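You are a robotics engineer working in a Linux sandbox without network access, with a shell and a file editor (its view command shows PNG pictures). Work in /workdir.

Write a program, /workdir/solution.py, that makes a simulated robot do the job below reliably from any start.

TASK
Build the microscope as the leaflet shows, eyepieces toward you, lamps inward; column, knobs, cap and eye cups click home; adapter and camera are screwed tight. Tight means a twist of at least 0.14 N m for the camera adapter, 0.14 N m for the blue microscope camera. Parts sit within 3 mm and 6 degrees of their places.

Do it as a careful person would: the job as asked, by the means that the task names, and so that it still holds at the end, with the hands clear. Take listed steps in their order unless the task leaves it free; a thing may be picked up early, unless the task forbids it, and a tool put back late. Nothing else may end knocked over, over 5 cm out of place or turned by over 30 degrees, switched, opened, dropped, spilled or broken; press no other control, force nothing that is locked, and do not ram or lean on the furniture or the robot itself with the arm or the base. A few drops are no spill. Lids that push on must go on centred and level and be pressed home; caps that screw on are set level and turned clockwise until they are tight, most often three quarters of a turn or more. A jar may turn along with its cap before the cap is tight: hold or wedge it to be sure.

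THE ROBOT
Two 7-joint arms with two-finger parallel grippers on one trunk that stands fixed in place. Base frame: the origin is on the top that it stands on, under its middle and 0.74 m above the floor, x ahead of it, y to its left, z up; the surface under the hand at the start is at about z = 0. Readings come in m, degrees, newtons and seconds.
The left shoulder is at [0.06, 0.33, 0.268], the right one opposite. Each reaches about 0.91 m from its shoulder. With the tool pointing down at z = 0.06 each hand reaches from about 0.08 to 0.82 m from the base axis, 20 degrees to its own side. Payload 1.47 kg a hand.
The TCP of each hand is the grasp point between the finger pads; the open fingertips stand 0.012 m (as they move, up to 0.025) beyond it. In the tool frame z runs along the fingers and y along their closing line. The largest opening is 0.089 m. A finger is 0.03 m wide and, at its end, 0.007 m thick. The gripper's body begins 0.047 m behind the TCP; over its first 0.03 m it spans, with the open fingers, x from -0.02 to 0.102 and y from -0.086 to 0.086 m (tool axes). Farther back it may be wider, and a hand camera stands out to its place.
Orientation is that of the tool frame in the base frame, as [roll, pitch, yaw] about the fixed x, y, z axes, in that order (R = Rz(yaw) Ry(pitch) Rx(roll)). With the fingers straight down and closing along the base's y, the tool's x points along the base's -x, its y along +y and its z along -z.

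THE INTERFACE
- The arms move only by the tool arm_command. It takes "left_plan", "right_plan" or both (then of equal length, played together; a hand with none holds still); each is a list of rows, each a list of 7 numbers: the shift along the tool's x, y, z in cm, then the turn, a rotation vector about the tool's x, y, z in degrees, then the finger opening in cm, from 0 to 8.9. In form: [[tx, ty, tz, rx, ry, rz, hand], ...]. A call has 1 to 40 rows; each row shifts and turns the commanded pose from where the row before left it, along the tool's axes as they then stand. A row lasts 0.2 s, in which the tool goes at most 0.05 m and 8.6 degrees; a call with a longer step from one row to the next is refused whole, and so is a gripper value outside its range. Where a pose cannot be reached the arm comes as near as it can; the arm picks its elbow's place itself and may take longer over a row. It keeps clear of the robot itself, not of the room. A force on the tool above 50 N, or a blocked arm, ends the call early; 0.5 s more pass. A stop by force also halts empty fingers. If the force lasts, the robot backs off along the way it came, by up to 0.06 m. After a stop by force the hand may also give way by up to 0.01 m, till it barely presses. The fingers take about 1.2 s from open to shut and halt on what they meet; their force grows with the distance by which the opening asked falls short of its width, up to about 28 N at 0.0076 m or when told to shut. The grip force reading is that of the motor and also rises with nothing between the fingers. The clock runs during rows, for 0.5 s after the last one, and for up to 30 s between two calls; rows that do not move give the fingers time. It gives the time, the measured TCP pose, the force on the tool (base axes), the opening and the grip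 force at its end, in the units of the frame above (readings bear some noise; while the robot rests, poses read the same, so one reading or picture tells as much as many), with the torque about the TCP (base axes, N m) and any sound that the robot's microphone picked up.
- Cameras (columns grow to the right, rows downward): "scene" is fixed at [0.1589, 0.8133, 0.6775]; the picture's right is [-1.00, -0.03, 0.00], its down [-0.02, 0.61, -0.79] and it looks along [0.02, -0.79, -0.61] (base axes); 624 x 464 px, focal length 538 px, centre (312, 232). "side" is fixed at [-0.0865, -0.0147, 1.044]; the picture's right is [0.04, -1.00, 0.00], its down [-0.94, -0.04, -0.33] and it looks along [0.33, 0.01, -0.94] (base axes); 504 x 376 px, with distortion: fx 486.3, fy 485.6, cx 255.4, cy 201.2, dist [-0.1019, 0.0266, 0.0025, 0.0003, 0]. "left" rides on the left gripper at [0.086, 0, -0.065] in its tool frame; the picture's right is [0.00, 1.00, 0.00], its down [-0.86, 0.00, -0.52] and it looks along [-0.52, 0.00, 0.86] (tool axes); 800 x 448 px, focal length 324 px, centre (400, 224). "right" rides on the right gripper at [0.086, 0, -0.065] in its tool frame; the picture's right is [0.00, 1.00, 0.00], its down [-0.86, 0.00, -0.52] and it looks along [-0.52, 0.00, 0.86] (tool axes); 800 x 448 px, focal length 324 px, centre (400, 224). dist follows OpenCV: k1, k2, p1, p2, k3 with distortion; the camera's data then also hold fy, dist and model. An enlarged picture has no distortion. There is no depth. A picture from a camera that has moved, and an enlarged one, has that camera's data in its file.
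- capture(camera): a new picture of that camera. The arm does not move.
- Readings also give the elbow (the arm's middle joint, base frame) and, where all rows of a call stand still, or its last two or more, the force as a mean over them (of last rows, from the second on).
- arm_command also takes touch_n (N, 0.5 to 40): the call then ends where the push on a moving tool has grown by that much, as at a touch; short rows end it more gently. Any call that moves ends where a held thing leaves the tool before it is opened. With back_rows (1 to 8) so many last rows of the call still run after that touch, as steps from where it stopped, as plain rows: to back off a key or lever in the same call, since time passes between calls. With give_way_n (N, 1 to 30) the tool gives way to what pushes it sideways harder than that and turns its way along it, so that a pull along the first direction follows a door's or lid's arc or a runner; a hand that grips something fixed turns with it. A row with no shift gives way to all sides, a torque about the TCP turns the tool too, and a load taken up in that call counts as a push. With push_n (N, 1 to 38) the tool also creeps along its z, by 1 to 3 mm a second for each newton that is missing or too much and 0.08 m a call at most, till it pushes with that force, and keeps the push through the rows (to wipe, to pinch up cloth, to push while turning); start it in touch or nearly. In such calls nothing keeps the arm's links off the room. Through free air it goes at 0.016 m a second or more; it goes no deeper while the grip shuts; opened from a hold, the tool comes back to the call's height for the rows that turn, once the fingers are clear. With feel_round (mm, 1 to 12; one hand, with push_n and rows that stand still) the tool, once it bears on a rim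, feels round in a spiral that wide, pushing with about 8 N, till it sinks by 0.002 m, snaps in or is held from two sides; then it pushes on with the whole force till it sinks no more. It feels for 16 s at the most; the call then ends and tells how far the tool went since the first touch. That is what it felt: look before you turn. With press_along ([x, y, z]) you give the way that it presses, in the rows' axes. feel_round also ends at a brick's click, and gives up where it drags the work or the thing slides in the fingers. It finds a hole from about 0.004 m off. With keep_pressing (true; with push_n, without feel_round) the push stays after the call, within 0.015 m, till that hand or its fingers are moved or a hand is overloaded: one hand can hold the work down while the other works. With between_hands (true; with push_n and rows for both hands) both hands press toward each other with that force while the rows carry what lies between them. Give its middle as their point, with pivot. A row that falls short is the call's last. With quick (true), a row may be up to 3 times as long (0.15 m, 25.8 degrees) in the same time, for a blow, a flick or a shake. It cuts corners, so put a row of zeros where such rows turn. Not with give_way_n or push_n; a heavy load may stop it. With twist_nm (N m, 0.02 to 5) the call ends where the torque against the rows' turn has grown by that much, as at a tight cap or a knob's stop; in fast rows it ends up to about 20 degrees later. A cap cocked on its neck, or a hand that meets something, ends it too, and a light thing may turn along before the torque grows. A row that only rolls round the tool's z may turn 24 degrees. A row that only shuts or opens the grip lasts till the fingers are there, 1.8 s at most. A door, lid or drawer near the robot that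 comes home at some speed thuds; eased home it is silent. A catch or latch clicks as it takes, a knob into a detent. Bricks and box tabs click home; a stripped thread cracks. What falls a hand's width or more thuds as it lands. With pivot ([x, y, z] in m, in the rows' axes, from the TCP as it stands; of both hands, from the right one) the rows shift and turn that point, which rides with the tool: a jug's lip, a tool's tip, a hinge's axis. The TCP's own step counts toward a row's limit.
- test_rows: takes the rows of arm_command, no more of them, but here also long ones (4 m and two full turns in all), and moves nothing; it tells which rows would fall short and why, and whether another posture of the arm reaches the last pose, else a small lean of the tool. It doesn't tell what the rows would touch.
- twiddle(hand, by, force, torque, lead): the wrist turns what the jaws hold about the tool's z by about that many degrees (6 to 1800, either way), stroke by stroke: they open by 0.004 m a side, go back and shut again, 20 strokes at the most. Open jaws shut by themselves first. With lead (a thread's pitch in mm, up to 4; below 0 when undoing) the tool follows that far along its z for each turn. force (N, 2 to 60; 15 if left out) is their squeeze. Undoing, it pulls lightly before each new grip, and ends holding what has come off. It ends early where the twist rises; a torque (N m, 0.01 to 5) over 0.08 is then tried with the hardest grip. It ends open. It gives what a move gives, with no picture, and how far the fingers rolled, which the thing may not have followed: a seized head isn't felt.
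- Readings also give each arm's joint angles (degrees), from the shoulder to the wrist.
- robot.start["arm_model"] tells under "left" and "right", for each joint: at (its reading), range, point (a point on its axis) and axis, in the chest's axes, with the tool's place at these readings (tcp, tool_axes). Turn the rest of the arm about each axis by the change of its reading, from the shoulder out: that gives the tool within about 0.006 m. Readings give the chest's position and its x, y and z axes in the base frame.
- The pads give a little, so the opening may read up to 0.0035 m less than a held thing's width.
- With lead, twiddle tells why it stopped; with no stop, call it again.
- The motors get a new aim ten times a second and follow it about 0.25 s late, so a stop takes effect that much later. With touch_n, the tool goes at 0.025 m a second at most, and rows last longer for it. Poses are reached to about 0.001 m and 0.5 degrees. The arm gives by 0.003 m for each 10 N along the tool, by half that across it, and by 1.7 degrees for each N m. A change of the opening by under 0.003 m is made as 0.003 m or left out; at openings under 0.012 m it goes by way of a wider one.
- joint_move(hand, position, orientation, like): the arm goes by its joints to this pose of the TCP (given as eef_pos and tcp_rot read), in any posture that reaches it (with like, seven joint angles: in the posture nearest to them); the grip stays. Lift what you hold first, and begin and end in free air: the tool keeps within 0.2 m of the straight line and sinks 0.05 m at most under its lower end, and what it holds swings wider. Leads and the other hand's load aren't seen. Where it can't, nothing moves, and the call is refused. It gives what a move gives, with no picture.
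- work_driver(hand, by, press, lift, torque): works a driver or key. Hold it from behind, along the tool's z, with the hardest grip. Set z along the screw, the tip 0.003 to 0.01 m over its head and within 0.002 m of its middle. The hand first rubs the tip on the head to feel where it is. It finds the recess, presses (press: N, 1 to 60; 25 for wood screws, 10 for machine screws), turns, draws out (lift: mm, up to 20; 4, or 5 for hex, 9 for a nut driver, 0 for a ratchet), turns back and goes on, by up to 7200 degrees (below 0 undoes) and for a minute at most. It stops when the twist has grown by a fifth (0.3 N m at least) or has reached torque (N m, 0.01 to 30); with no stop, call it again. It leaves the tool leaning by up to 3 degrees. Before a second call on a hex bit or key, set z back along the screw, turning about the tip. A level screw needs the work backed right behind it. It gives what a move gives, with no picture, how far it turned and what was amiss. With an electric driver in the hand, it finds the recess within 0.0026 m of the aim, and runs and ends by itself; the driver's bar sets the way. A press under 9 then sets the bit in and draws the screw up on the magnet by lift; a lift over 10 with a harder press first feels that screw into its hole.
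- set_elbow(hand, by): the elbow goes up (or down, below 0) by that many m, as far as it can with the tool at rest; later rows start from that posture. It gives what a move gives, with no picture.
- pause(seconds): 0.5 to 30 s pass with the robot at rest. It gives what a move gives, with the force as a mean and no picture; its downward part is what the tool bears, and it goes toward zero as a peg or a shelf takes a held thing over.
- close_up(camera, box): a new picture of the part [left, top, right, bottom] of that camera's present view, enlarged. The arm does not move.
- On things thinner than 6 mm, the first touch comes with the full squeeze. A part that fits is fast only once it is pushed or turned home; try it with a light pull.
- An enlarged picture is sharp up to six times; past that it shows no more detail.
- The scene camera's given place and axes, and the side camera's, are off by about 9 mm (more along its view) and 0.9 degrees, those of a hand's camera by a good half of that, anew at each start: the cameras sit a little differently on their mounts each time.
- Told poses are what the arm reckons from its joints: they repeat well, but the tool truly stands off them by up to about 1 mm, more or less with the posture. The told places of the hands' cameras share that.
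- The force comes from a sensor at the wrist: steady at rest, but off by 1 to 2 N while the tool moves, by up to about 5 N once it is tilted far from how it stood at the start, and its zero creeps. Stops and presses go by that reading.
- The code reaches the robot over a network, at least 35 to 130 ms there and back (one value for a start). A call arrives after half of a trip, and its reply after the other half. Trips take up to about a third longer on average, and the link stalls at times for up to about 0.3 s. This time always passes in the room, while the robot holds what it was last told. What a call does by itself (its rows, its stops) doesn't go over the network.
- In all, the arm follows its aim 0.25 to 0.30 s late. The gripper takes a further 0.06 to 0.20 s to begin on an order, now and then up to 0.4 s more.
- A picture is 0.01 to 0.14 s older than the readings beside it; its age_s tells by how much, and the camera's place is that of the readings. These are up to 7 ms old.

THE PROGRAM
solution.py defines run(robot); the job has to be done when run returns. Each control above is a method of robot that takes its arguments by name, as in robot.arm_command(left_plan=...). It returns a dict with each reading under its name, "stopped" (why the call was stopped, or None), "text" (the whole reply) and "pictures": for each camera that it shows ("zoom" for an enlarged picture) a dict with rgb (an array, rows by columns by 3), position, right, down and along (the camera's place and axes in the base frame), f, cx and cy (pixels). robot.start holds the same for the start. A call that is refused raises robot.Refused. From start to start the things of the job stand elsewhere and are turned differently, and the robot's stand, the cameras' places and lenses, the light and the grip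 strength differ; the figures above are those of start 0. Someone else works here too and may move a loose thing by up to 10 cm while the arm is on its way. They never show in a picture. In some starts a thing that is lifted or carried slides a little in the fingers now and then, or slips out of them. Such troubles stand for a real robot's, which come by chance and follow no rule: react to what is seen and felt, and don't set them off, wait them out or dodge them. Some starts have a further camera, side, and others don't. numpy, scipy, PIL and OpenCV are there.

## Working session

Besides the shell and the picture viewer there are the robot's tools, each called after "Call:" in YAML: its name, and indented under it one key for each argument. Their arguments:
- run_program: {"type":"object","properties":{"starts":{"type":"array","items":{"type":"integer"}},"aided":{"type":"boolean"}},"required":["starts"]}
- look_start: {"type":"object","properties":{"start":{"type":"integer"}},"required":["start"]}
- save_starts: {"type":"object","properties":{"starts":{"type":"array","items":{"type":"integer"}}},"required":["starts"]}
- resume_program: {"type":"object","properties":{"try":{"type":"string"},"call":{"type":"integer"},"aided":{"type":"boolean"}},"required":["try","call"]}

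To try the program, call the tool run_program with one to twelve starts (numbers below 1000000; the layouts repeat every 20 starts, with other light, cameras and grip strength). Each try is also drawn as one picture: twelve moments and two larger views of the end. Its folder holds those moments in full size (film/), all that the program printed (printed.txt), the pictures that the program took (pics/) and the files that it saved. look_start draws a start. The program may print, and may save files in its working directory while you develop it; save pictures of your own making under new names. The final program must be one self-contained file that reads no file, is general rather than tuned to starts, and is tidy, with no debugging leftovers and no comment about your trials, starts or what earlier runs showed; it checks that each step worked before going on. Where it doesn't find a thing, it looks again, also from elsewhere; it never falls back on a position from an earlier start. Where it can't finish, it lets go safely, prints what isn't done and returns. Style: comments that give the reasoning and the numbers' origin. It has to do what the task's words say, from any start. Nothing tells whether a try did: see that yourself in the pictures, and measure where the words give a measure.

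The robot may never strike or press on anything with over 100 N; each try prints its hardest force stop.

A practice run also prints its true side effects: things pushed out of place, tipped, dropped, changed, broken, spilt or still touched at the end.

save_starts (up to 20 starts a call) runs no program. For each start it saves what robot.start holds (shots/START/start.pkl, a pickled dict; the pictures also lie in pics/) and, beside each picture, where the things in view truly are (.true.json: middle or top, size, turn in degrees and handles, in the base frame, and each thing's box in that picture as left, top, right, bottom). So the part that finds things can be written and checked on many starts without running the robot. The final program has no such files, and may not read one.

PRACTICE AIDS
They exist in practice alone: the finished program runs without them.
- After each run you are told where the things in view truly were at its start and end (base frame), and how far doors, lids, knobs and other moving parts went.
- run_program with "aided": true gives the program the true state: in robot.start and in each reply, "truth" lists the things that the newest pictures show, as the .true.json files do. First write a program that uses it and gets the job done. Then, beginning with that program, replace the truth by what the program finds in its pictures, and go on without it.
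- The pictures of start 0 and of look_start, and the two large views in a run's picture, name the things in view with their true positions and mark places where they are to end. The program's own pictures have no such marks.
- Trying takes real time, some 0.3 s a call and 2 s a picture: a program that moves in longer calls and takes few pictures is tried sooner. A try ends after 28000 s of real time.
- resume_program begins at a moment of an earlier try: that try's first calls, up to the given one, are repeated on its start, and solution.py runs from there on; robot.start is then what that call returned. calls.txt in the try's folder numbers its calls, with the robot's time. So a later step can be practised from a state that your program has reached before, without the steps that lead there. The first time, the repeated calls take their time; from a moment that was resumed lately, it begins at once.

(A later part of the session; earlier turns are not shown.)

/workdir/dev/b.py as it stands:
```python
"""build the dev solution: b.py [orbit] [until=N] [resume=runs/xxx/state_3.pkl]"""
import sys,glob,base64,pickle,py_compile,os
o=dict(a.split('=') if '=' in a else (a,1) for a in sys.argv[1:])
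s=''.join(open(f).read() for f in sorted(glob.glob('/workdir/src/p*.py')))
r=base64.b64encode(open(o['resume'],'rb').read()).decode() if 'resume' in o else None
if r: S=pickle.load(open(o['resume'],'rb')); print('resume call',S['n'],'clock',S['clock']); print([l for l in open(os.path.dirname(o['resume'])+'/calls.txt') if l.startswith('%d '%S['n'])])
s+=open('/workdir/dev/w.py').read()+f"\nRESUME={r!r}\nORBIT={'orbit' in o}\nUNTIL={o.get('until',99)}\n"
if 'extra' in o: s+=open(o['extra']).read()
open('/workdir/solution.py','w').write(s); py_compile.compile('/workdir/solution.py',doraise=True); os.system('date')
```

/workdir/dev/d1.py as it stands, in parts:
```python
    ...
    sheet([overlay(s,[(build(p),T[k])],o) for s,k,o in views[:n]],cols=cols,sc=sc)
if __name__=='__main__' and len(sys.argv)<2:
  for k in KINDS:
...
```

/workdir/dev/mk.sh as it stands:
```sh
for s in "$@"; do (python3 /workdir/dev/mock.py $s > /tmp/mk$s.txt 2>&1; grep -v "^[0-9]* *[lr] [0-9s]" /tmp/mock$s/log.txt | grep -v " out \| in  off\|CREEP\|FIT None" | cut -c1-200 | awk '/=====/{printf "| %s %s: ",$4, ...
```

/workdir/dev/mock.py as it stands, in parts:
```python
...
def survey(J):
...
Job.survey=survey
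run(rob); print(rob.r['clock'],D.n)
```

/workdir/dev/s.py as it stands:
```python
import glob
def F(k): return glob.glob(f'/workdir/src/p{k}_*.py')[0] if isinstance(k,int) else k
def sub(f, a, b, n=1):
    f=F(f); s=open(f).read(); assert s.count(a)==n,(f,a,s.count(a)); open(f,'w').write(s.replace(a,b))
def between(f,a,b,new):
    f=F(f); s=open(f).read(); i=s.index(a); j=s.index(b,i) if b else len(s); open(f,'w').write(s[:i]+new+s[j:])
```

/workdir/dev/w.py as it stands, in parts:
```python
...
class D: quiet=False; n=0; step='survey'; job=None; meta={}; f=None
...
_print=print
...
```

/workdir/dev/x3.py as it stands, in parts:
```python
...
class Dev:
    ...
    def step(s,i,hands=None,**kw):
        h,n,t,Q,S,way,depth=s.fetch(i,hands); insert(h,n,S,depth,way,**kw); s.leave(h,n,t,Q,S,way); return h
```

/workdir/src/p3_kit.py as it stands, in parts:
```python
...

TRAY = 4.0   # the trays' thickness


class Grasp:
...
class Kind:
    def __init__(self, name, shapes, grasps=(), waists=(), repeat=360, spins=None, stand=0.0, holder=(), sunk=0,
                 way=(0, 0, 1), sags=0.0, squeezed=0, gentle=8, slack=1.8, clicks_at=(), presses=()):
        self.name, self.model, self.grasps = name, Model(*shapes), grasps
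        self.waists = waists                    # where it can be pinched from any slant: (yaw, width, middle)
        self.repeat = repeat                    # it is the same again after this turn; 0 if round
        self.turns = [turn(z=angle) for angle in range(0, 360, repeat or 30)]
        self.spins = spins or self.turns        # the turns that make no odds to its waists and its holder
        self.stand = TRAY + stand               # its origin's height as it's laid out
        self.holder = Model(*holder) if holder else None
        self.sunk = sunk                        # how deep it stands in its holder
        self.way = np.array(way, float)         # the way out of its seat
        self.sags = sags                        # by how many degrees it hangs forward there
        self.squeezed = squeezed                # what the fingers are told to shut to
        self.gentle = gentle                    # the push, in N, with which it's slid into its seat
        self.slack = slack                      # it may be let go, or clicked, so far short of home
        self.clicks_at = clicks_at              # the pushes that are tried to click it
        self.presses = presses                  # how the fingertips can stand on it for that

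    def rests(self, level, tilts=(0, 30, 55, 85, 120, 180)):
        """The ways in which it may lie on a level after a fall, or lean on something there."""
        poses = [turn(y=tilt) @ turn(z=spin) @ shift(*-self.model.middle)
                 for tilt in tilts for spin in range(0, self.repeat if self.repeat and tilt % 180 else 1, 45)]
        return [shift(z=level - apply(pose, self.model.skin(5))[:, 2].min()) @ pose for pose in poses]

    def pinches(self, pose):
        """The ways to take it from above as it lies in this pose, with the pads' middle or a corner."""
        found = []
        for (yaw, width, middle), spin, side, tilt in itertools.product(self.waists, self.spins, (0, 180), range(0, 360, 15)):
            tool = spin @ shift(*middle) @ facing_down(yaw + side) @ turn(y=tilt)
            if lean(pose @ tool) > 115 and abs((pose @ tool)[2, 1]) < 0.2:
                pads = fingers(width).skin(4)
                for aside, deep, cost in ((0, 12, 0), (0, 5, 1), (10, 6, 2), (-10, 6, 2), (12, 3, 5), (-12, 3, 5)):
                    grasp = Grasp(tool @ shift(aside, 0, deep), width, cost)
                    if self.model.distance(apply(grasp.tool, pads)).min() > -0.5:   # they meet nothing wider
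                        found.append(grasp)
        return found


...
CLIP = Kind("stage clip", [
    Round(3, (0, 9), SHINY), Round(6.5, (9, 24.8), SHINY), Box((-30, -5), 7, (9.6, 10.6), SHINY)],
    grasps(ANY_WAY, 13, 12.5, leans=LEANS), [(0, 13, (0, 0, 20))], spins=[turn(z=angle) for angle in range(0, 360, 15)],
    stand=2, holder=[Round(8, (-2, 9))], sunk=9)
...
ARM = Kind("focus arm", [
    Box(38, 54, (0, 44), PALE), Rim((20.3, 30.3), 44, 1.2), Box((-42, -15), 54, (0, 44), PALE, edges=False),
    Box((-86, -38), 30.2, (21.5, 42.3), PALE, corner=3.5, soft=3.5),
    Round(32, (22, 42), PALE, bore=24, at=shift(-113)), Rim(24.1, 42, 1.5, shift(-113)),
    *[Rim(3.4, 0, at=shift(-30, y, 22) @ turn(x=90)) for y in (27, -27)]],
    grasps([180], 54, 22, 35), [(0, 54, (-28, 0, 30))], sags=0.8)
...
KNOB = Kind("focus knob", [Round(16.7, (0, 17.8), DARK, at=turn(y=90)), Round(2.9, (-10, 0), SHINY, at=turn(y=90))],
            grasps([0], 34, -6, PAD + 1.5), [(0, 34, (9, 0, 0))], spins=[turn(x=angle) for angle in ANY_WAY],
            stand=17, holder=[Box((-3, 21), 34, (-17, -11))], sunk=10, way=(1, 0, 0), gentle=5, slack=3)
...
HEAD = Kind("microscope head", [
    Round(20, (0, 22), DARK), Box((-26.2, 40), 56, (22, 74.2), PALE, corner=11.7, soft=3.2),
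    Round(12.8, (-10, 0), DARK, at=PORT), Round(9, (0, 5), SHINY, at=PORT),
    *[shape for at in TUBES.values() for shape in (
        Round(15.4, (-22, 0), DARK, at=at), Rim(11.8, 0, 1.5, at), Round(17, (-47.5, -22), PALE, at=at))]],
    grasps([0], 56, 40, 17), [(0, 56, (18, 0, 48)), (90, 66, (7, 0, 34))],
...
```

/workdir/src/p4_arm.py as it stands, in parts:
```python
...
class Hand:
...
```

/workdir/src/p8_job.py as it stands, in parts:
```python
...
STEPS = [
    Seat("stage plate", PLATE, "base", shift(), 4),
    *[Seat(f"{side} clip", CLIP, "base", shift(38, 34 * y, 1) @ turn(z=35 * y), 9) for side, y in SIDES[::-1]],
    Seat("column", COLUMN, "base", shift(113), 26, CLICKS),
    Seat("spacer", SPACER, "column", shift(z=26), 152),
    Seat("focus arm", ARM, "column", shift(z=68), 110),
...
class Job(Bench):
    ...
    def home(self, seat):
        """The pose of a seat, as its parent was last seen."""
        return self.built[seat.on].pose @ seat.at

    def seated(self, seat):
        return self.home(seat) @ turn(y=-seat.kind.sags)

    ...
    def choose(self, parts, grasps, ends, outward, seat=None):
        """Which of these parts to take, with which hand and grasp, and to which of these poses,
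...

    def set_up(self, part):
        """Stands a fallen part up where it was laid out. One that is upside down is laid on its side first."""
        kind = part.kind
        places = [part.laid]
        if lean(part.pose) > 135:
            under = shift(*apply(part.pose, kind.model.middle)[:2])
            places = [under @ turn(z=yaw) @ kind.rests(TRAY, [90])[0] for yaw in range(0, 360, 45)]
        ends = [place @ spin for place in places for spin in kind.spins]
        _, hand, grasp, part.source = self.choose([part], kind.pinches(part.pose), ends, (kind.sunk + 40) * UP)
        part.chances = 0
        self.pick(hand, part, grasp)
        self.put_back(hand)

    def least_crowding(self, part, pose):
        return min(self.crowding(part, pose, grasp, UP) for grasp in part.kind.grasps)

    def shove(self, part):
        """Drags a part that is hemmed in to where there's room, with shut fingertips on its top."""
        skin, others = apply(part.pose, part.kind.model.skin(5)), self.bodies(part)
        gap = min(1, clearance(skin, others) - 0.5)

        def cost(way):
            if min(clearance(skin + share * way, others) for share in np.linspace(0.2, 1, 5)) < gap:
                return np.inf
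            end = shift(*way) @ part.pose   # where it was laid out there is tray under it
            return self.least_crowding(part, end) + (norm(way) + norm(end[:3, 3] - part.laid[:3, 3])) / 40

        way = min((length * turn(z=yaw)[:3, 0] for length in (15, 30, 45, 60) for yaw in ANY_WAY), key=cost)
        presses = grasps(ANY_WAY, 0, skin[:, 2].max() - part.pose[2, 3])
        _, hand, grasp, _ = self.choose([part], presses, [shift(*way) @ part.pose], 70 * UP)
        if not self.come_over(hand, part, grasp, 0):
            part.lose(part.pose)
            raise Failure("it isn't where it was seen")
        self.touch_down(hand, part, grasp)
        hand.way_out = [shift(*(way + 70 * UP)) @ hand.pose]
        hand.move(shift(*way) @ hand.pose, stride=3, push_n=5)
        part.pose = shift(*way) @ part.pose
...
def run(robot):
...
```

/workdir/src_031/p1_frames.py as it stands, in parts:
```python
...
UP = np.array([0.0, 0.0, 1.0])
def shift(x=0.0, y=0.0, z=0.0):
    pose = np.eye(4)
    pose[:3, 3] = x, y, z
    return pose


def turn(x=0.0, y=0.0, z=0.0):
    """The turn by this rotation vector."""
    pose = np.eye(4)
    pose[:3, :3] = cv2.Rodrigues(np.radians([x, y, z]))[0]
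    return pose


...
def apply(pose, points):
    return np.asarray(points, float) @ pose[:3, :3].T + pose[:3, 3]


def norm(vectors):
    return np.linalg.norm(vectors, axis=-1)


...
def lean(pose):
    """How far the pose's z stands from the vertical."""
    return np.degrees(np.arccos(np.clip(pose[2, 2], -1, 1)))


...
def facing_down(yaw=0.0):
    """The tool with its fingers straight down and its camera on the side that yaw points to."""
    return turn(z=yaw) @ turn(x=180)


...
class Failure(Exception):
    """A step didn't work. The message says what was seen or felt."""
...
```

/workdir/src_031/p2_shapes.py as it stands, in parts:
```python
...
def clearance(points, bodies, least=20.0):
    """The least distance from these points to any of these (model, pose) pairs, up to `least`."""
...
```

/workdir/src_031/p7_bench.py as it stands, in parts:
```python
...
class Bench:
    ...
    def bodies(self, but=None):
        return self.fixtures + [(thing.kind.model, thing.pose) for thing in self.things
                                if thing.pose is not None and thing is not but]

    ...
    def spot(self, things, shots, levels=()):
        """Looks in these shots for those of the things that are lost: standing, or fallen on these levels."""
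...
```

```bash
cd /workdir; grep -n "def put_back" -A24 src/p8_job.py; cat src/p2_shapes.py; cat dev/off.py
```

```text
408:    def put_back(self, hand):
409-        """Sets the part down on the tray, or in its holder there."""
410-        part, sunk = hand.part, hand.part.kind.sunk
411-
412-        def tool(up):
413-            return shift(z=up) @ part.source @ inv(hand.hold)
414-
415-        if not self.on_own_side(hand, part.source):
416-            self.park(self.other(hand))
417-        self.travel(hand, tool(sunk + 40), tool(0))
418-        hand.way_out = [hand.pose]
419-        self.check_hold(hand)
420-        hand.move(tool(sunk + 11), stride=4, touch_n=6)
421-        hand.creep(tool(sunk + 2), UP)
422-        with contextlib.suppress(Failure):   # wherever it has come to bear, it's looked at before it's taken again
423-            self.slide_in(hand, part.source, UP, sunk, 3)
424-        self.let_go(hand)
425-        part.pose = part.source
426-        hand.withdraw()
427-
428-    # --- Making it fast ---
429-
430-    def unclicked(self):
431-        """How many of the joints that click have not been heard to, or have been heard to come undone."""
432-        finishes = [SEATS[name].finish for name in self.built if name in SEATS]

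# ----------------------------------------------------------------------------------------
# Shapes. One description of each thing serves to find it in pictures, to tell what it
# hides, and to keep the hand clear of it.
# ----------------------------------------------------------------------------------------

DARK, PALE, BLUE, GOLD, SHINY = range(5)   # a shiny thing has no colour of its own


def line(start, end, spacing):
    """Points along a line, short of its corners, each with the line's direction."""
    start, way = np.array(start, float), np.subtract(end, start)
    count = int(norm(way) / spacing) + 2
    share = 0.06 + 0.88 * (np.arange(count) + 0.5) / count
    return np.hstack([start + share[:, None] * way, np.tile(way / norm(way), (count, 1))])


def circle(radius, z, spacing):
    angle = np.linspace(0, 2 * np.pi, int(2 * np.pi * radius / spacing) + 6, endpoint=False)
    cos, sin, zero = np.cos(angle), np.sin(angle), np.zeros(len(angle))
    return np.c_[radius * cos, radius * sin, zero + z, -sin, cos, zero]


class Shape:
    """A piece of a thing, placed at `at` in the thing's frame. Without a tone it's only an
    obstacle; with `edges` off it has edges too round or too buried to measure by."""
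    solid, chamfer = True, 0.0

    def __init__(self, tone=None, at=np.eye(4), edges=True):
        self.tone, self.at, self.back = tone, at, inv(at)
        self.edges = edges and tone is not None


class Box(Shape):
    def __init__(self, x, y, z, *tone, corner=0.0, soft=0.0, **options):
        """Each size is (from, to), or one number for a width about zero. Its upright edges may be
        rounded by `corner`, and those round its top and bottom by `soft`."""
        super().__init__(*tone, **options)
        self.low, self.high = np.array([(-s / 2, s / 2) if np.isscalar(s) else s for s in (x, y, z)], float).T
        self.middle, self.soft = (self.low + self.high) / 2, soft
        # Its core is a prism with some facets to a corner. The box lies `soft` outside of that.
        facets = 3 if corner > soft else 0
        half = (self.high - self.low) / 2 - (corner, corner, soft)
        plan = np.array([half[:2] * signs + (corner - soft) * np.array([np.cos(angle), np.sin(angle)])
                         for quarter, signs in enumerate(((1, 1), (-1, 1), (-1, -1), (1, -1)))
                         for angle in np.pi / 2 * (quarter + np.linspace(0, 1, facets + 1))])
        bottom, top = (self.middle + np.c_[plan, np.full(len(plan), z)] for z in (-half[2], half[2]))
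        walls = np.cross(top - np.roll(top, 1, axis=0), (0, 0, 1))
        self.normals = np.vstack([walls / norm(walls)[:, None], (0, 0, -1), (0, 0, 1)])
        self.offsets = (self.normals * np.vstack([top, bottom[0], top[0]])).sum(1)
        self.lines = [edge for i in range(len(plan)) for edge in (   # ends, the two faces, and whether it's sharp
            (bottom[i - 1], bottom[i], i, -2, not soft), (top[i - 1], top[i], i, -1, not soft),
            (bottom[i], top[i], i, (i + 1) % len(plan), not corner))]

    def outline(self, eye, spacing):
        """Its sharp edges, and of the rounded ones those along which the view grazes it."""
        facing = self.normals @ eye > self.offsets
        lines = []
        for start, end, one, other, sharp in self.lines:
            if sharp or facing[one] != facing[other]:
                across = np.cross(end - start, eye - start)
                outward = self.soft * np.sign(across @ (start - self.middle)) * across / (norm(across) + 1e-9)
                lines.append(line(start + outward, end + outward, spacing))
        return np.vstack(lines or [np.zeros((0, 6))])

    def skin(self, spacing):
        ticks = [np.linspace(a, b, int((b - a) / spacing) + 2) for a, b in zip(self.low, self.high)]
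        grid = np.stack(np.meshgrid(*ticks), -1).reshape(-1, 3)
        return grid[((grid == self.low) | (grid == self.high)).any(1)]

    def crosses(self, eye, rays, inset):
        rates = rays @ self.normals.T
        shares = (self.offsets + 0.6 * self.soft - inset - self.normals @ eye) / np.where(rates == 0, 1e-9, rates)
        return np.where(rates < 0, shares, 0).max(1) < np.where(rates < 0, 1, shares).min(1)

    def distance(self, points):
        beyond = np.maximum(self.low - points, points - self.high)
        return norm(np.maximum(beyond, 0)) + np.minimum(beyond.max(1), 0)


class Round(Shape):
    def __init__(self, radius, z, *tone, bore=0.0, **options):
        """A cylinder about z, or a cone where radius is a pair. A bore is a hole in its top."""
        super().__init__(*tone, **options)
        self.radii, self.z = np.broadcast_to(np.array(radius, float), 2), np.array(z, float)
        self.bore, self.middle = bore, np.array([0, 0, np.mean(z)])

    def radius(self, z):
        return self.radii[0] + (self.radii[1] - self.radii[0]) * (z - self.z[0]) / (self.z[1] - self.z[0])

    def outline(self, eye, spacing):
        lines = [circle(r, z, spacing) for r, z in zip(self.radii, self.z)]
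        graze = self.radius(eye[2]) / max(norm(eye[:2]), 1e-9)
        if abs(graze) < 1:   # the two lines along which the view grazes the wall
            for angle in np.arctan2(eye[1], eye[0]) + np.array([1, -1]) * np.arccos(graze):
                ends = np.c_[self.radii * np.cos(angle), self.radii * np.sin(angle), self.z]
                lines.append(line(*ends, spacing))
        return np.vstack(lines)

    def skin(self, spacing):
        rings = [(self.radius(z), z) for z in np.linspace(*self.z, int(np.ptp(self.z) / spacing) + 2)]
        rings += [(r, z) for edge, z in zip(self.radii, self.z)
                  for r in np.arange(self.bore + spacing / 2, edge, spacing)]
        return np.vstack([circle(r, z, spacing)[:, :3] for r, z in rings])

    def crosses(self, eye, rays, inset):
        rays = np.where(np.abs(rays) < 1e-9, 1e-9, rays)
        a, b = (self.z[0] + inset - eye[2]) / rays[:, 2], (self.z[1] - inset - eye[2]) / rays[:, 2]
        enter, leave = np.clip(np.minimum(a, b), 0, 1), np.clip(np.maximum(a, b), 0, 1)
        nearest = np.clip(-(rays[:, :2] @ eye[:2]) / (rays[:, :2] ** 2).sum(1), enter, leave)
        points = eye + np.stack([enter, nearest, leave])[..., None] * rays
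        return (enter < leave) & (norm(points[..., :2]) < self.radius(points[..., 2]) - inset).any(0)

    def distance(self, points):
        z = points[:, 2]
        beyond = np.c_[norm(points[:, :2]) - self.radius(np.clip(z, *self.z)),
                       np.maximum(self.z[0] - z, z - self.z[1])]
        return norm(np.maximum(beyond, 0)) + np.minimum(beyond.max(1), 0)


class Rim(Shape):
    """An edge on a face, such as a hole's mouth: round (a radius) or square (two widths).
    Of a chamfered mouth it's the lower edge that stands out."""
    solid = False

    def __init__(self, size, z, chamfer=0.0, at=np.eye(4)):
        super().__init__(SHINY, at)
        self.size, self.z, self.chamfer = size, z, chamfer

    def outline(self, eye, spacing):
        if np.isscalar(self.size):
            return circle(self.size, self.z, spacing)
        corners = np.c_[np.array([(1, 1), (-1, 1), (-1, -1), (1, -1)]) * self.size / 2, np.full(4, self.z)]
        return np.vstack([line(corners[i - 1], corners[i], spacing) for i in range(4)])


class Stroke(Shape):
    """A single straight edge."""
    solid = False

    def __init__(self, start, end):
        super().__init__(SHINY)
        self.ends = start, end

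    def outline(self, eye, spacing):
        return line(*self.ends, spacing)


class Model:
    """Shapes that belong together. All points are given in the model's own frame."""

    def __init__(self, *shapes):
        self.shapes = shapes
        self.solids = [shape for shape in shapes if shape.solid]
        if self.solids:
            skin = self.skin(8)
            self.middle = (skin.min(0) + skin.max(0)) / 2
            self.radius = norm(skin - self.middle).max()

    def skin(self, spacing):
        """Points all over it, and one inside each of its shapes."""
        return np.vstack([apply(shape.at, [*shape.skin(spacing), shape.middle]) for shape in self.solids])

    def hides(self, eye, points, inset=0.25):
        """Which points it hides. The inset keeps its own edges in view; below zero it widens."""
        hidden = np.zeros(len(points), bool)
        for shape in self.solids:
            hidden |= shape.crosses(apply(shape.back, eye), (points - eye) @ shape.at[:3, :3], inset)
        return hidden

    def outline(self, eye, spacing):
        """The edges seen from eye: points, and their directions."""
        edges = []
        for shape in self.shapes:
            if shape.edges:
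                points, ways = np.hsplit(shape.outline(apply(shape.back, eye), spacing), 2)
                edges.append([apply(shape.at, points), apply(shape.at, points - (0, 0, shape.chamfer)),
                              ways @ shape.at[:3, :3].T])
        on_face, points, ways = map(np.vstack, zip(*edges))
        seen = ~self.hides(eye, on_face)
        return points[seen], ways[seen]

    def distance(self, points):
        return np.min([shape.distance(apply(shape.back, points)) for shape in self.solids], axis=0)


def clearance(points, bodies, least=20.0):
    """The least distance from these points to any of these (model, pose) pairs, up to `least`."""
    for model, pose in bodies:
        local = apply(inv(pose), points)
        near = local[norm(local - model.middle) < model.radius + least]
        if len(near):
            least = min(least, model.distance(near).min())
    return least


# ----------------------------------------------------------------------------------------
# The gripper, in the tool frame. Sizes are from the robot's data and from close-ups.
# ----------------------------------------------------------------------------------------

WIDE_OPEN = 88.9
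PAD = 15.5   # half a finger's width
# The hand's camera as it is told: right along the tool's y, looking 31 degrees off its z.
MOUNT = shift(86.2, 0, -65) @ turn(y=-31.16) @ turn(z=90)


def tool_behind(picture):
    """The tool's pose, from where a hand camera's picture is told to have been taken."""
    camera = shift(*(1000 * np.array(picture["position"])))
    camera[:3, :3] = Rotation.from_matrix(np.c_[picture["right"], picture["down"], picture["along"]]).as_matrix()
    return camera @ inv(MOUNT)


def fingertip(opening):
    """How far the tips stand beyond the TCP. Each finger swings on a link 55 mm long, which
    stands 35.5 mm outward and 42 mm forward when the hand is wide open."""
    return 10.4 + np.sqrt(55 ** 2 - (35.465 - (WIDE_OPEN - opening) / 2) ** 2) - 42.04


def fingers(opening):
    tip, pad = fingertip(opening), opening / 2
    return Model(*[Box(2 * PAD, (pad, pad + thick), (tip - back, tip - front), at=turn(z=side))
                   for side in (0, 180) for thick, front, back in ((7, 0, 17), (14, 17, 50))])


def palm(opening):
    """All of the hand that lies behind its fingers."""
    links = [Box(36, (max(opening / 2 - 5, 0), opening / 2 + 41), (-95, fingertip(opening) - 50), at=turn(z=side))
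             for side in (0, 180)]
    return Model(*links,
                 Box(40, 110, (-77, -47)), Box(76, 110, (-200, -77)), Box((-56, -20), 44, (-125, -79)),
                 Box((66, 104), 44, (-95, -54)), Box((38, 80), 16, (-130, -80)))   # camera and its rod

"""offline: load saved shots"""
import pickle,time,json,glob,os,sys
for f in('p1_frames','p2_shapes','p3_kit','p4_arm','p5_vision','p6_search'): exec(open(f'/workdir/src/{f}.py').read())
np.set_printoptions(suppress=True,linewidth=200,precision=2)
CAL={'left':np.array([-0.592, -1.092, 8.14, 0.417, -0.067, 0.08]),'right':np.array([4.872, -4.027, 5.565, 0.172, -0.309, -0.26])}
class FH:
    def __init__(s,n,w,m): s.name,s.width,s.mount,s.part,s.focal,s.half=n,w,m,None,324,np.array([400,224])
def load(f,hand=None,width=88.9):
    d=json.load(open(f+'.json')); d['rgb']=cv2.imread(f+'.png')[...,::-1]; n=d.get('hand',hand)
    s=Shot(d,FH(n,d.get('width',width),np.array(d['mount']) if 'mount' in d else MOUNT@twist(CAL[n]))); s.rgb=d['rgb']; s.name=os.path.basename(f); s.d=d; return s
def overlay(shot,items,others=(),g=.6):
    im=(255*(shot.rgb/255.)**g).astype('u1').copy()
    for k,(m,p) in enumerate(items):
        q=inv(shot.camera)@p; P,_=shot.outline(m,q,[*others,*[x for x in items if x[1] is not p and x[0].solids]])
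        for u in shot.pixels(apply(q,P)): cv2.circle(im,tuple(np.round(u*16).astype(int)),18,[(255,40,0),(0,255,0),(255,0,255),(255,255,0)][k%4],-1,cv2.LINE_AA,4)
    cv2.putText(im,shot.name,(4,14),0,.5,(255,255,0)); return im
def sheet(ims,out='/workdir/pics/a.png',cols=2,sc=1):
    ims=[cv2.resize(i,None,fx=sc,fy=sc,interpolation=cv2.INTER_AREA) for i in ims]; H=max(i.shape[0] for i in ims); W=max(i.shape[1] for i in ims)
    ims=[np.pad(i,((0,H-i.shape[0]),(0,W-i.shape[1]),(0,0))) for i in ims]
    while len(ims)%cols: ims.append(ims[0]*0)
    cv2.imwrite(out,np.vstack([np.hstack(ims[i:i+cols]) for i in range(0,len(ims),cols)])[...,::-1])

KINDS={k.name:k for k in KIT}
def shots_of(run,want=lambda n,m:True):
    M=pickle.load(open(f'/workdir/runs/{run}/meta.pkl','rb')); o=[]
    FS=sorted([f for f in glob.glob(f'/workdir/runs/{run}/pics/*.json') if '/000_' not in f and 'true' not in f],key=lambda f:int(os.path.basename(f).split('_')[0]))[-len(M):]
    assert len(FS)==len(M),(len(FS),len(M))
    for (n,m),f in zip(M.items(),FS):
        if not want(n,m): continue
        f=f[:-5]; d=json.load(open(f+'.json')); d['rgb']=cv2.imread(f+'.png')[...,::-1]; h=FH(m['hand'],m['width'],m['mount'])
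        if m['held']: h.part=type('T',(),dict(kind=KINDS[m['held'][0]])); h.hold=m['held'][1]
        s=Shot(d,h); s.white=s.brightest(); s.rgb=d['rgb']; s.name='%s %d %s'%(run[:3]+run[9:],n,m['step']); s.m=m; s.n=n; s.bodies=lambda but,m=m:[(KINDS[k].model,p) for k,p in m['things'] if not(k==but[0] and norm(p[:3,3]-but[1][:3,3])<15)]; o.append(s)
    return o
```

```bash
cd /workdir; cat > /tmp/e.py <<'EOF'
exec(open('/workdir/dev/s.py').read())
import re
s=open(F(3)).read()
s=s.replace('''        self.waists = waists                    # where it can be pinched from any slant: (yaw, width, middle)''','''        self.waists = waists                    # where it can be pinched from any slant: (axis, width, middle)''')
s=s.replace('''        for (yaw, width, middle), spin, side, tilt in itertools.product(self.waists, self.spins, (0, 180), range(0, 360, 15)):
            tool = spin @ shift(*middle) @ facing_down(yaw + side) @ turn(y=tilt)
''','''        for (axis, width, middle), side, tilt in itertools.product(self.waists, (0, 180), range(0, 360, 15)):
            across = shift(*middle) @ CLOSING[axis] @ turn(z=side) @ turn(y=tilt)
            tool = min((spin @ across for spin in self.spins), key=lambda tool: round(abs((pose @ tool)[2, 1]), 3))
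''')
s=s.replace('''TRAY = 4.0   # the trays' thickness
''','''TRAY = 4.0   # the trays' thickness
CLOSING = {"x": facing_down(90), "y": facing_down(), "z": turn(x=90)}   # a tool that closes along each axis
''')
s=re.sub(r'\(0, (\d+), \((-?\d+, 0, \d+)\)\)',r'("y", \1, (\2))',s)
s=re.sub(r'\(90, (\d+), \((-?\d+, 0, \d+)\)\)',r'("x", \1, (\2))',s)
open(F(3),'w').write(s)
sub(3,'''[("y", 58, (0, 0, 46))], repeat=0, gentle=5)''','''[("y", 58, (0, 0, 46)), ("z", 52, (0, 0, 26))], repeat=0, gentle=5)''')
sub(3,'''[("y", 30, (0, 0, 15))], repeat=0)''','''[("y", 30, (0, 0, 15)), ("z", 31, (0, 0, 15.5))], repeat=0)''')
sub(3,'''[("y", 42, (0, 0, 25))], repeat=90)''','''[("y", 42, (0, 0, 25)), ("z", 42, (0, 0, 21))], repeat=90)''')
sub(3,'''[("y", 30, (0, 0, 35))], repeat=0, stand=1,''','''[("y", 30, (0, 0, 35)), ("z", 49, (0, 0, 24))],
    repeat=0, stand=1,''')
sub(3,'''("x", 34, (0, 0, 24))], repeat=180)''','''("x", 34, (0, 0, 24)), ("z", 42, (0, 0, 21))], repeat=180)''')
sub(3,'''[("y", 38, (0, 0, 8)), ("x", 28, (0, 0, 8))],''','''
           [("y", 38, (0, 0, 8)), ("x", 28, (0, 0, 8)), ("z", 13, (0, 0, 6.6))],'''.replace('\n           [','\n           [',1))
between(8,'    def set_up(self, part):','    def least_crowding(','''    def set_up(self, part):
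        """Stands a fallen part up, in its holder or on a free spot. Where the hand can't tip it so
        far at one go, it's laid on its side on a free spot first. Gives False if there's no way."""
        kind, lies, skin = part.kind, part.pose, part.kind.model.skin(5)
        spots = [shift(*apply(thing.laid, thing.kind.model.middle)[:2]) @ turn(z=yaw) for thing in self.things
                 if (thing is part or thing.parent) and not thing.kind.holder for yaw in range(0, 360, 45)]

        def free(rests):
            poses = [spot @ rest for spot in spots for rest in rests]
            return [pose for pose in poses if clearance(apply(pose, skin), self.bodies(part)) > 5]

        def plan(pose, ends):
            part.pose = pose
            ends = [end @ spin for end in ends for spin in kind.spins]
            try:
                return self.choose([part], kind.pinches(pose), ends, (kind.sunk + 40) * UP)
            except Failure:
                return None
            finally:
                part.pose = lies

        upright = [part.laid] if kind.holder else free(kind.rests(TRAY, [0]))
        choice = plan(lies, upright)
        for lying in () if choice else free(kind.rests(TRAY, [90])[::2]):
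            choice = plan(lies, [lying])
            choice = choice and plan(lying, upright) and choice
            if choice:
                break
        if choice:
            _, hand, grasp, part.source = choice
            part.chances = 0
            self.pick(hand, part, grasp)
            self.put_back(hand)
        return bool(choice)

''')
EOF
python3 /tmp/e.py; grep -n '"[xyz]", ' src/p3_kit.py; 
cat > dev/mc.py <<'EOF'
"""mc.py seed n [step...] : does the planner find a way to stand a dropped part up?"""
import sys,os,pickle,time,glob
src=open('/workdir/dev/mock.py').read()
ARGS=sys.argv[1:]; sys.argv=[0,'0']
exec(src[:src.index('run(rob)')])
from scipy.optimize import minimize
log=lambda *a:None
Job.choose=_choose
rng=np.random.default_rng(int(ARGS[0]))
def stable(kind):
    skin=kind.model.skin(3); c=kind.model.middle.copy()
    if kind is CLIP: c=np.array([-1.,0,15])
    if kind is KNOB: c=np.array([8.,0,0])
    if kind is ARM: c=np.array([-40.,0,26])
    if kind is HEAD: c=np.array([-3.,0,48])
    d=rng.normal(size=3)+np.array([0,0,-.5]); d/=norm(d)
    h=lambda d:((skin-c)@d).max()
    for s in [.1]*150+[.02]*150:
        e=d+s*rng.normal(size=3); e/=norm(e)
        if h(e)<h(d): d=e
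    T=np.eye(4); T[:3,:3]=Rotation.align_vectors([[0,0,-1]],[d])[0].as_matrix()
    T=turn(z=rng.uniform(0,360))@T@shift(*-c); return shift(z=-apply(T,skin)[:,2].min())@T
def scene(i):
    global st
    st=int(rng.choice([0,1,3,8])); D.job=J=Job(rob); J.sweep=lambda *a:[]; J.calibrate=lambda *a:0; J.survey()
    for seat in STEPS[:i+1]:
        part=[t for t in J.things if t.kind is seat.kind and t.parent is None][0]
        if seat is STEPS[i]: break
        part.pose=J.seated(seat); part.seat=seat; part.parent=J.built[seat.on]; J.built[seat.name]=part
    a,b=apply(part.laid,part.kind.model.middle)[:2],J.home(seat)[:2,3]; skin=part.kind.model.skin(5); part.pose=None
    while 1:
        xy=a+rng.uniform(0,.9)*(b-a)+rng.normal(size=2)*30; on=170<xy[0]<400 and 5<xy[1]<175
        P=shift(*xy,24.2 if on else 4)@stable(part.kind)
        if clearance(apply(P,skin),J.bodies())>0.1: break
    if rng.random()<.4 and not on:
        w=turn(z=rng.uniform(0,360))[:3,0]
        for _ in range(40):
            if clearance(apply(shift(*w)@P,skin),J.bodies())<.3: break
            P=shift(*w)@P
    part.pose=P; return J,part,on
if __name__=='__main__':
  steps=[int(x) for x in ARGS[2:]] or [0,1,3,4,5,6,8,9,11,12,13,14,15,17]
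  for i in steps:
    out=[]; t=time.time()
    for k in range(int(ARGS[1])):
        J,part,on=scene(i); moves=[]
        def pick(hand,p,g): moves.append('%s%d'%(hand.name[0],round(lean(p.source)/90)))
        def put_back(hand): part.pose=part.source
        J.pick,J.put_back=pick,put_back
        def shove(p,_s=J.shove):
            J.come_over=lambda *a:True; J.touch_down=lambda *a:0; Hand.move=lambda *a,**k:0; Hand.withdraw=lambda *a:0; _s(p); moves.append('S')
        J.shove=shove; l=lean(part.pose); p0=apply(part.pose,part.kind.model.middle)
        try:
            if hasattr(J,'make_ready'): J.make_ready(part)
            else:
              for _ in range(3):
                if part.fallen and not J.set_up(part): raise Failure('x')
            ok=not part.fallen
        except Failure as e: ok=False
        out.append(('' if ok else 'FAIL(%d,%d)'%tuple(p0[:2]))+'%d%s:'%(l,'b'*int(on))+''.join(moves))
    _print(STEPS[i].name,' '.join(out),'%.0fs'%(time.time()-t),flush=True)
EOF
python3 dev/b.py; (timeout 550 python3 dev/mc.py 0 8 0 1 3 4 5 6 8 > /tmp/a.txt 2>&1 & timeout 550 python3 dev/mc.py 0 8 9 11 12 13 14 15 17 > /tmp/b.txt 2>&1; wait); cat /tmp/a.txt /tmp/b.txt
```

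```text
79:             [("y", 58, (0, 0, 5))], repeat=0, slack=2.8)
83:    grasps(ANY_WAY, 13, 12.5, leans=LEANS), [("y", 13, (0, 0, 20))], spins=[turn(z=angle) for angle in range(0, 360, 15)],
87:              [("y", 30, (0, 0, 140)), ("x", 20, (0, 0, 140))], repeat=180, holder=[Box(34, 44, (0, 26))], sunk=26,
92:              [("y", 44, (0, 0, 24)), ("x", 34, (0, 0, 24)), ("z", 42, (0, 0, 21))], repeat=180)
99:    grasps([180], 54, 22, 35), [("y", 54, (-28, 0, 30))], sags=0.8)
103:           [("y", 38, (0, 0, 8)), ("x", 28, (0, 0, 8)), ("z", 13, (0, 0, 6.6))],
108:            grasps([0], 34, -6, PAD + 1.5), [("y", 34, (9, 0, 0))], spins=[turn(x=angle) for angle in ANY_WAY],
116:    grasps([0], 20, 52, -6), [("y", 20, (-11, 0, 68)), ("x", 12, (0, 0, 31))], holder=[Box(20.5, 26.6, (0, 20))], sunk=20)
119:                 grasps(ANY_WAY, 58, 42.5), [("y", 58, (0, 0, 46)), ("z", 52, (0, 0, 26))], repeat=0, gentle=5)
128:    grasps([0], 56, 40, 17), [("y", 56, (18, 0, 48)), ("x", 66, (7, 0, 34))],
132:               grasps(ANY_WAY, 30, 6), [("y", 30, (0, 0, 15)), ("z", 31, (0, 0, 15.5))], repeat=0)
136:    grasps((0, 90, 180, 270), 42, 16), [("y", 42, (0, 0, 25)), ("z", 42, (0, 0, 21))], repeat=90)
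141:    grasps(ANY_WAY, 30, 24), [("y", 30, (0, 0, 35)), ("z", 49, (0, 0, 24))],
146:    grasps(ANY_WAY, 36, 3, leans=LEANS), [("y", 36, (0, 0, 12))], repeat=0,
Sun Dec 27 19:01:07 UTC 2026
stage plate FAIL(239,204)179: 0b:l0 0: FAIL(185,149)179b: FAIL(205,285)179: 0b:l0 0: 90:l1l0 71s
right clip 90:l1l0 FAIL(187,192)89: 89:r1l0 90:r1l0 89:l1l0 89:r1l0 89b:l1l0 90b:l0 114s
column 89b:l0 90b:l0 90b:l0 FAIL(331,138)90b: FAIL(386,137)90b: 90b:r0 FAIL(316,393)89: FAIL(365,154)90b: 16s
spacer 89:l0 89:l0 90:l1r0 89b:l1r0 0b:l0 90:l1l0 0: 90:l1r0 52s
focus arm 179:r1l0 0: 10:l0 FAIL(386,351)90: FAIL(364,168)179b: FAIL(434,260)90: FAIL(322,120)89b: FAIL(373,204)90: 72s
left lamp FAIL(304,-57)74: 74:r1l0 89:r1l0 74:l0 FAIL(337,-114)91: 74:l0 FAIL(344,-173)89: FAIL(245,-113)89: 355s
objective 0: 0: 0b:l0 FAIL(345,-55)82: 82:l0 0b:l0 82b:l1l0 82:r1l0 141s
```

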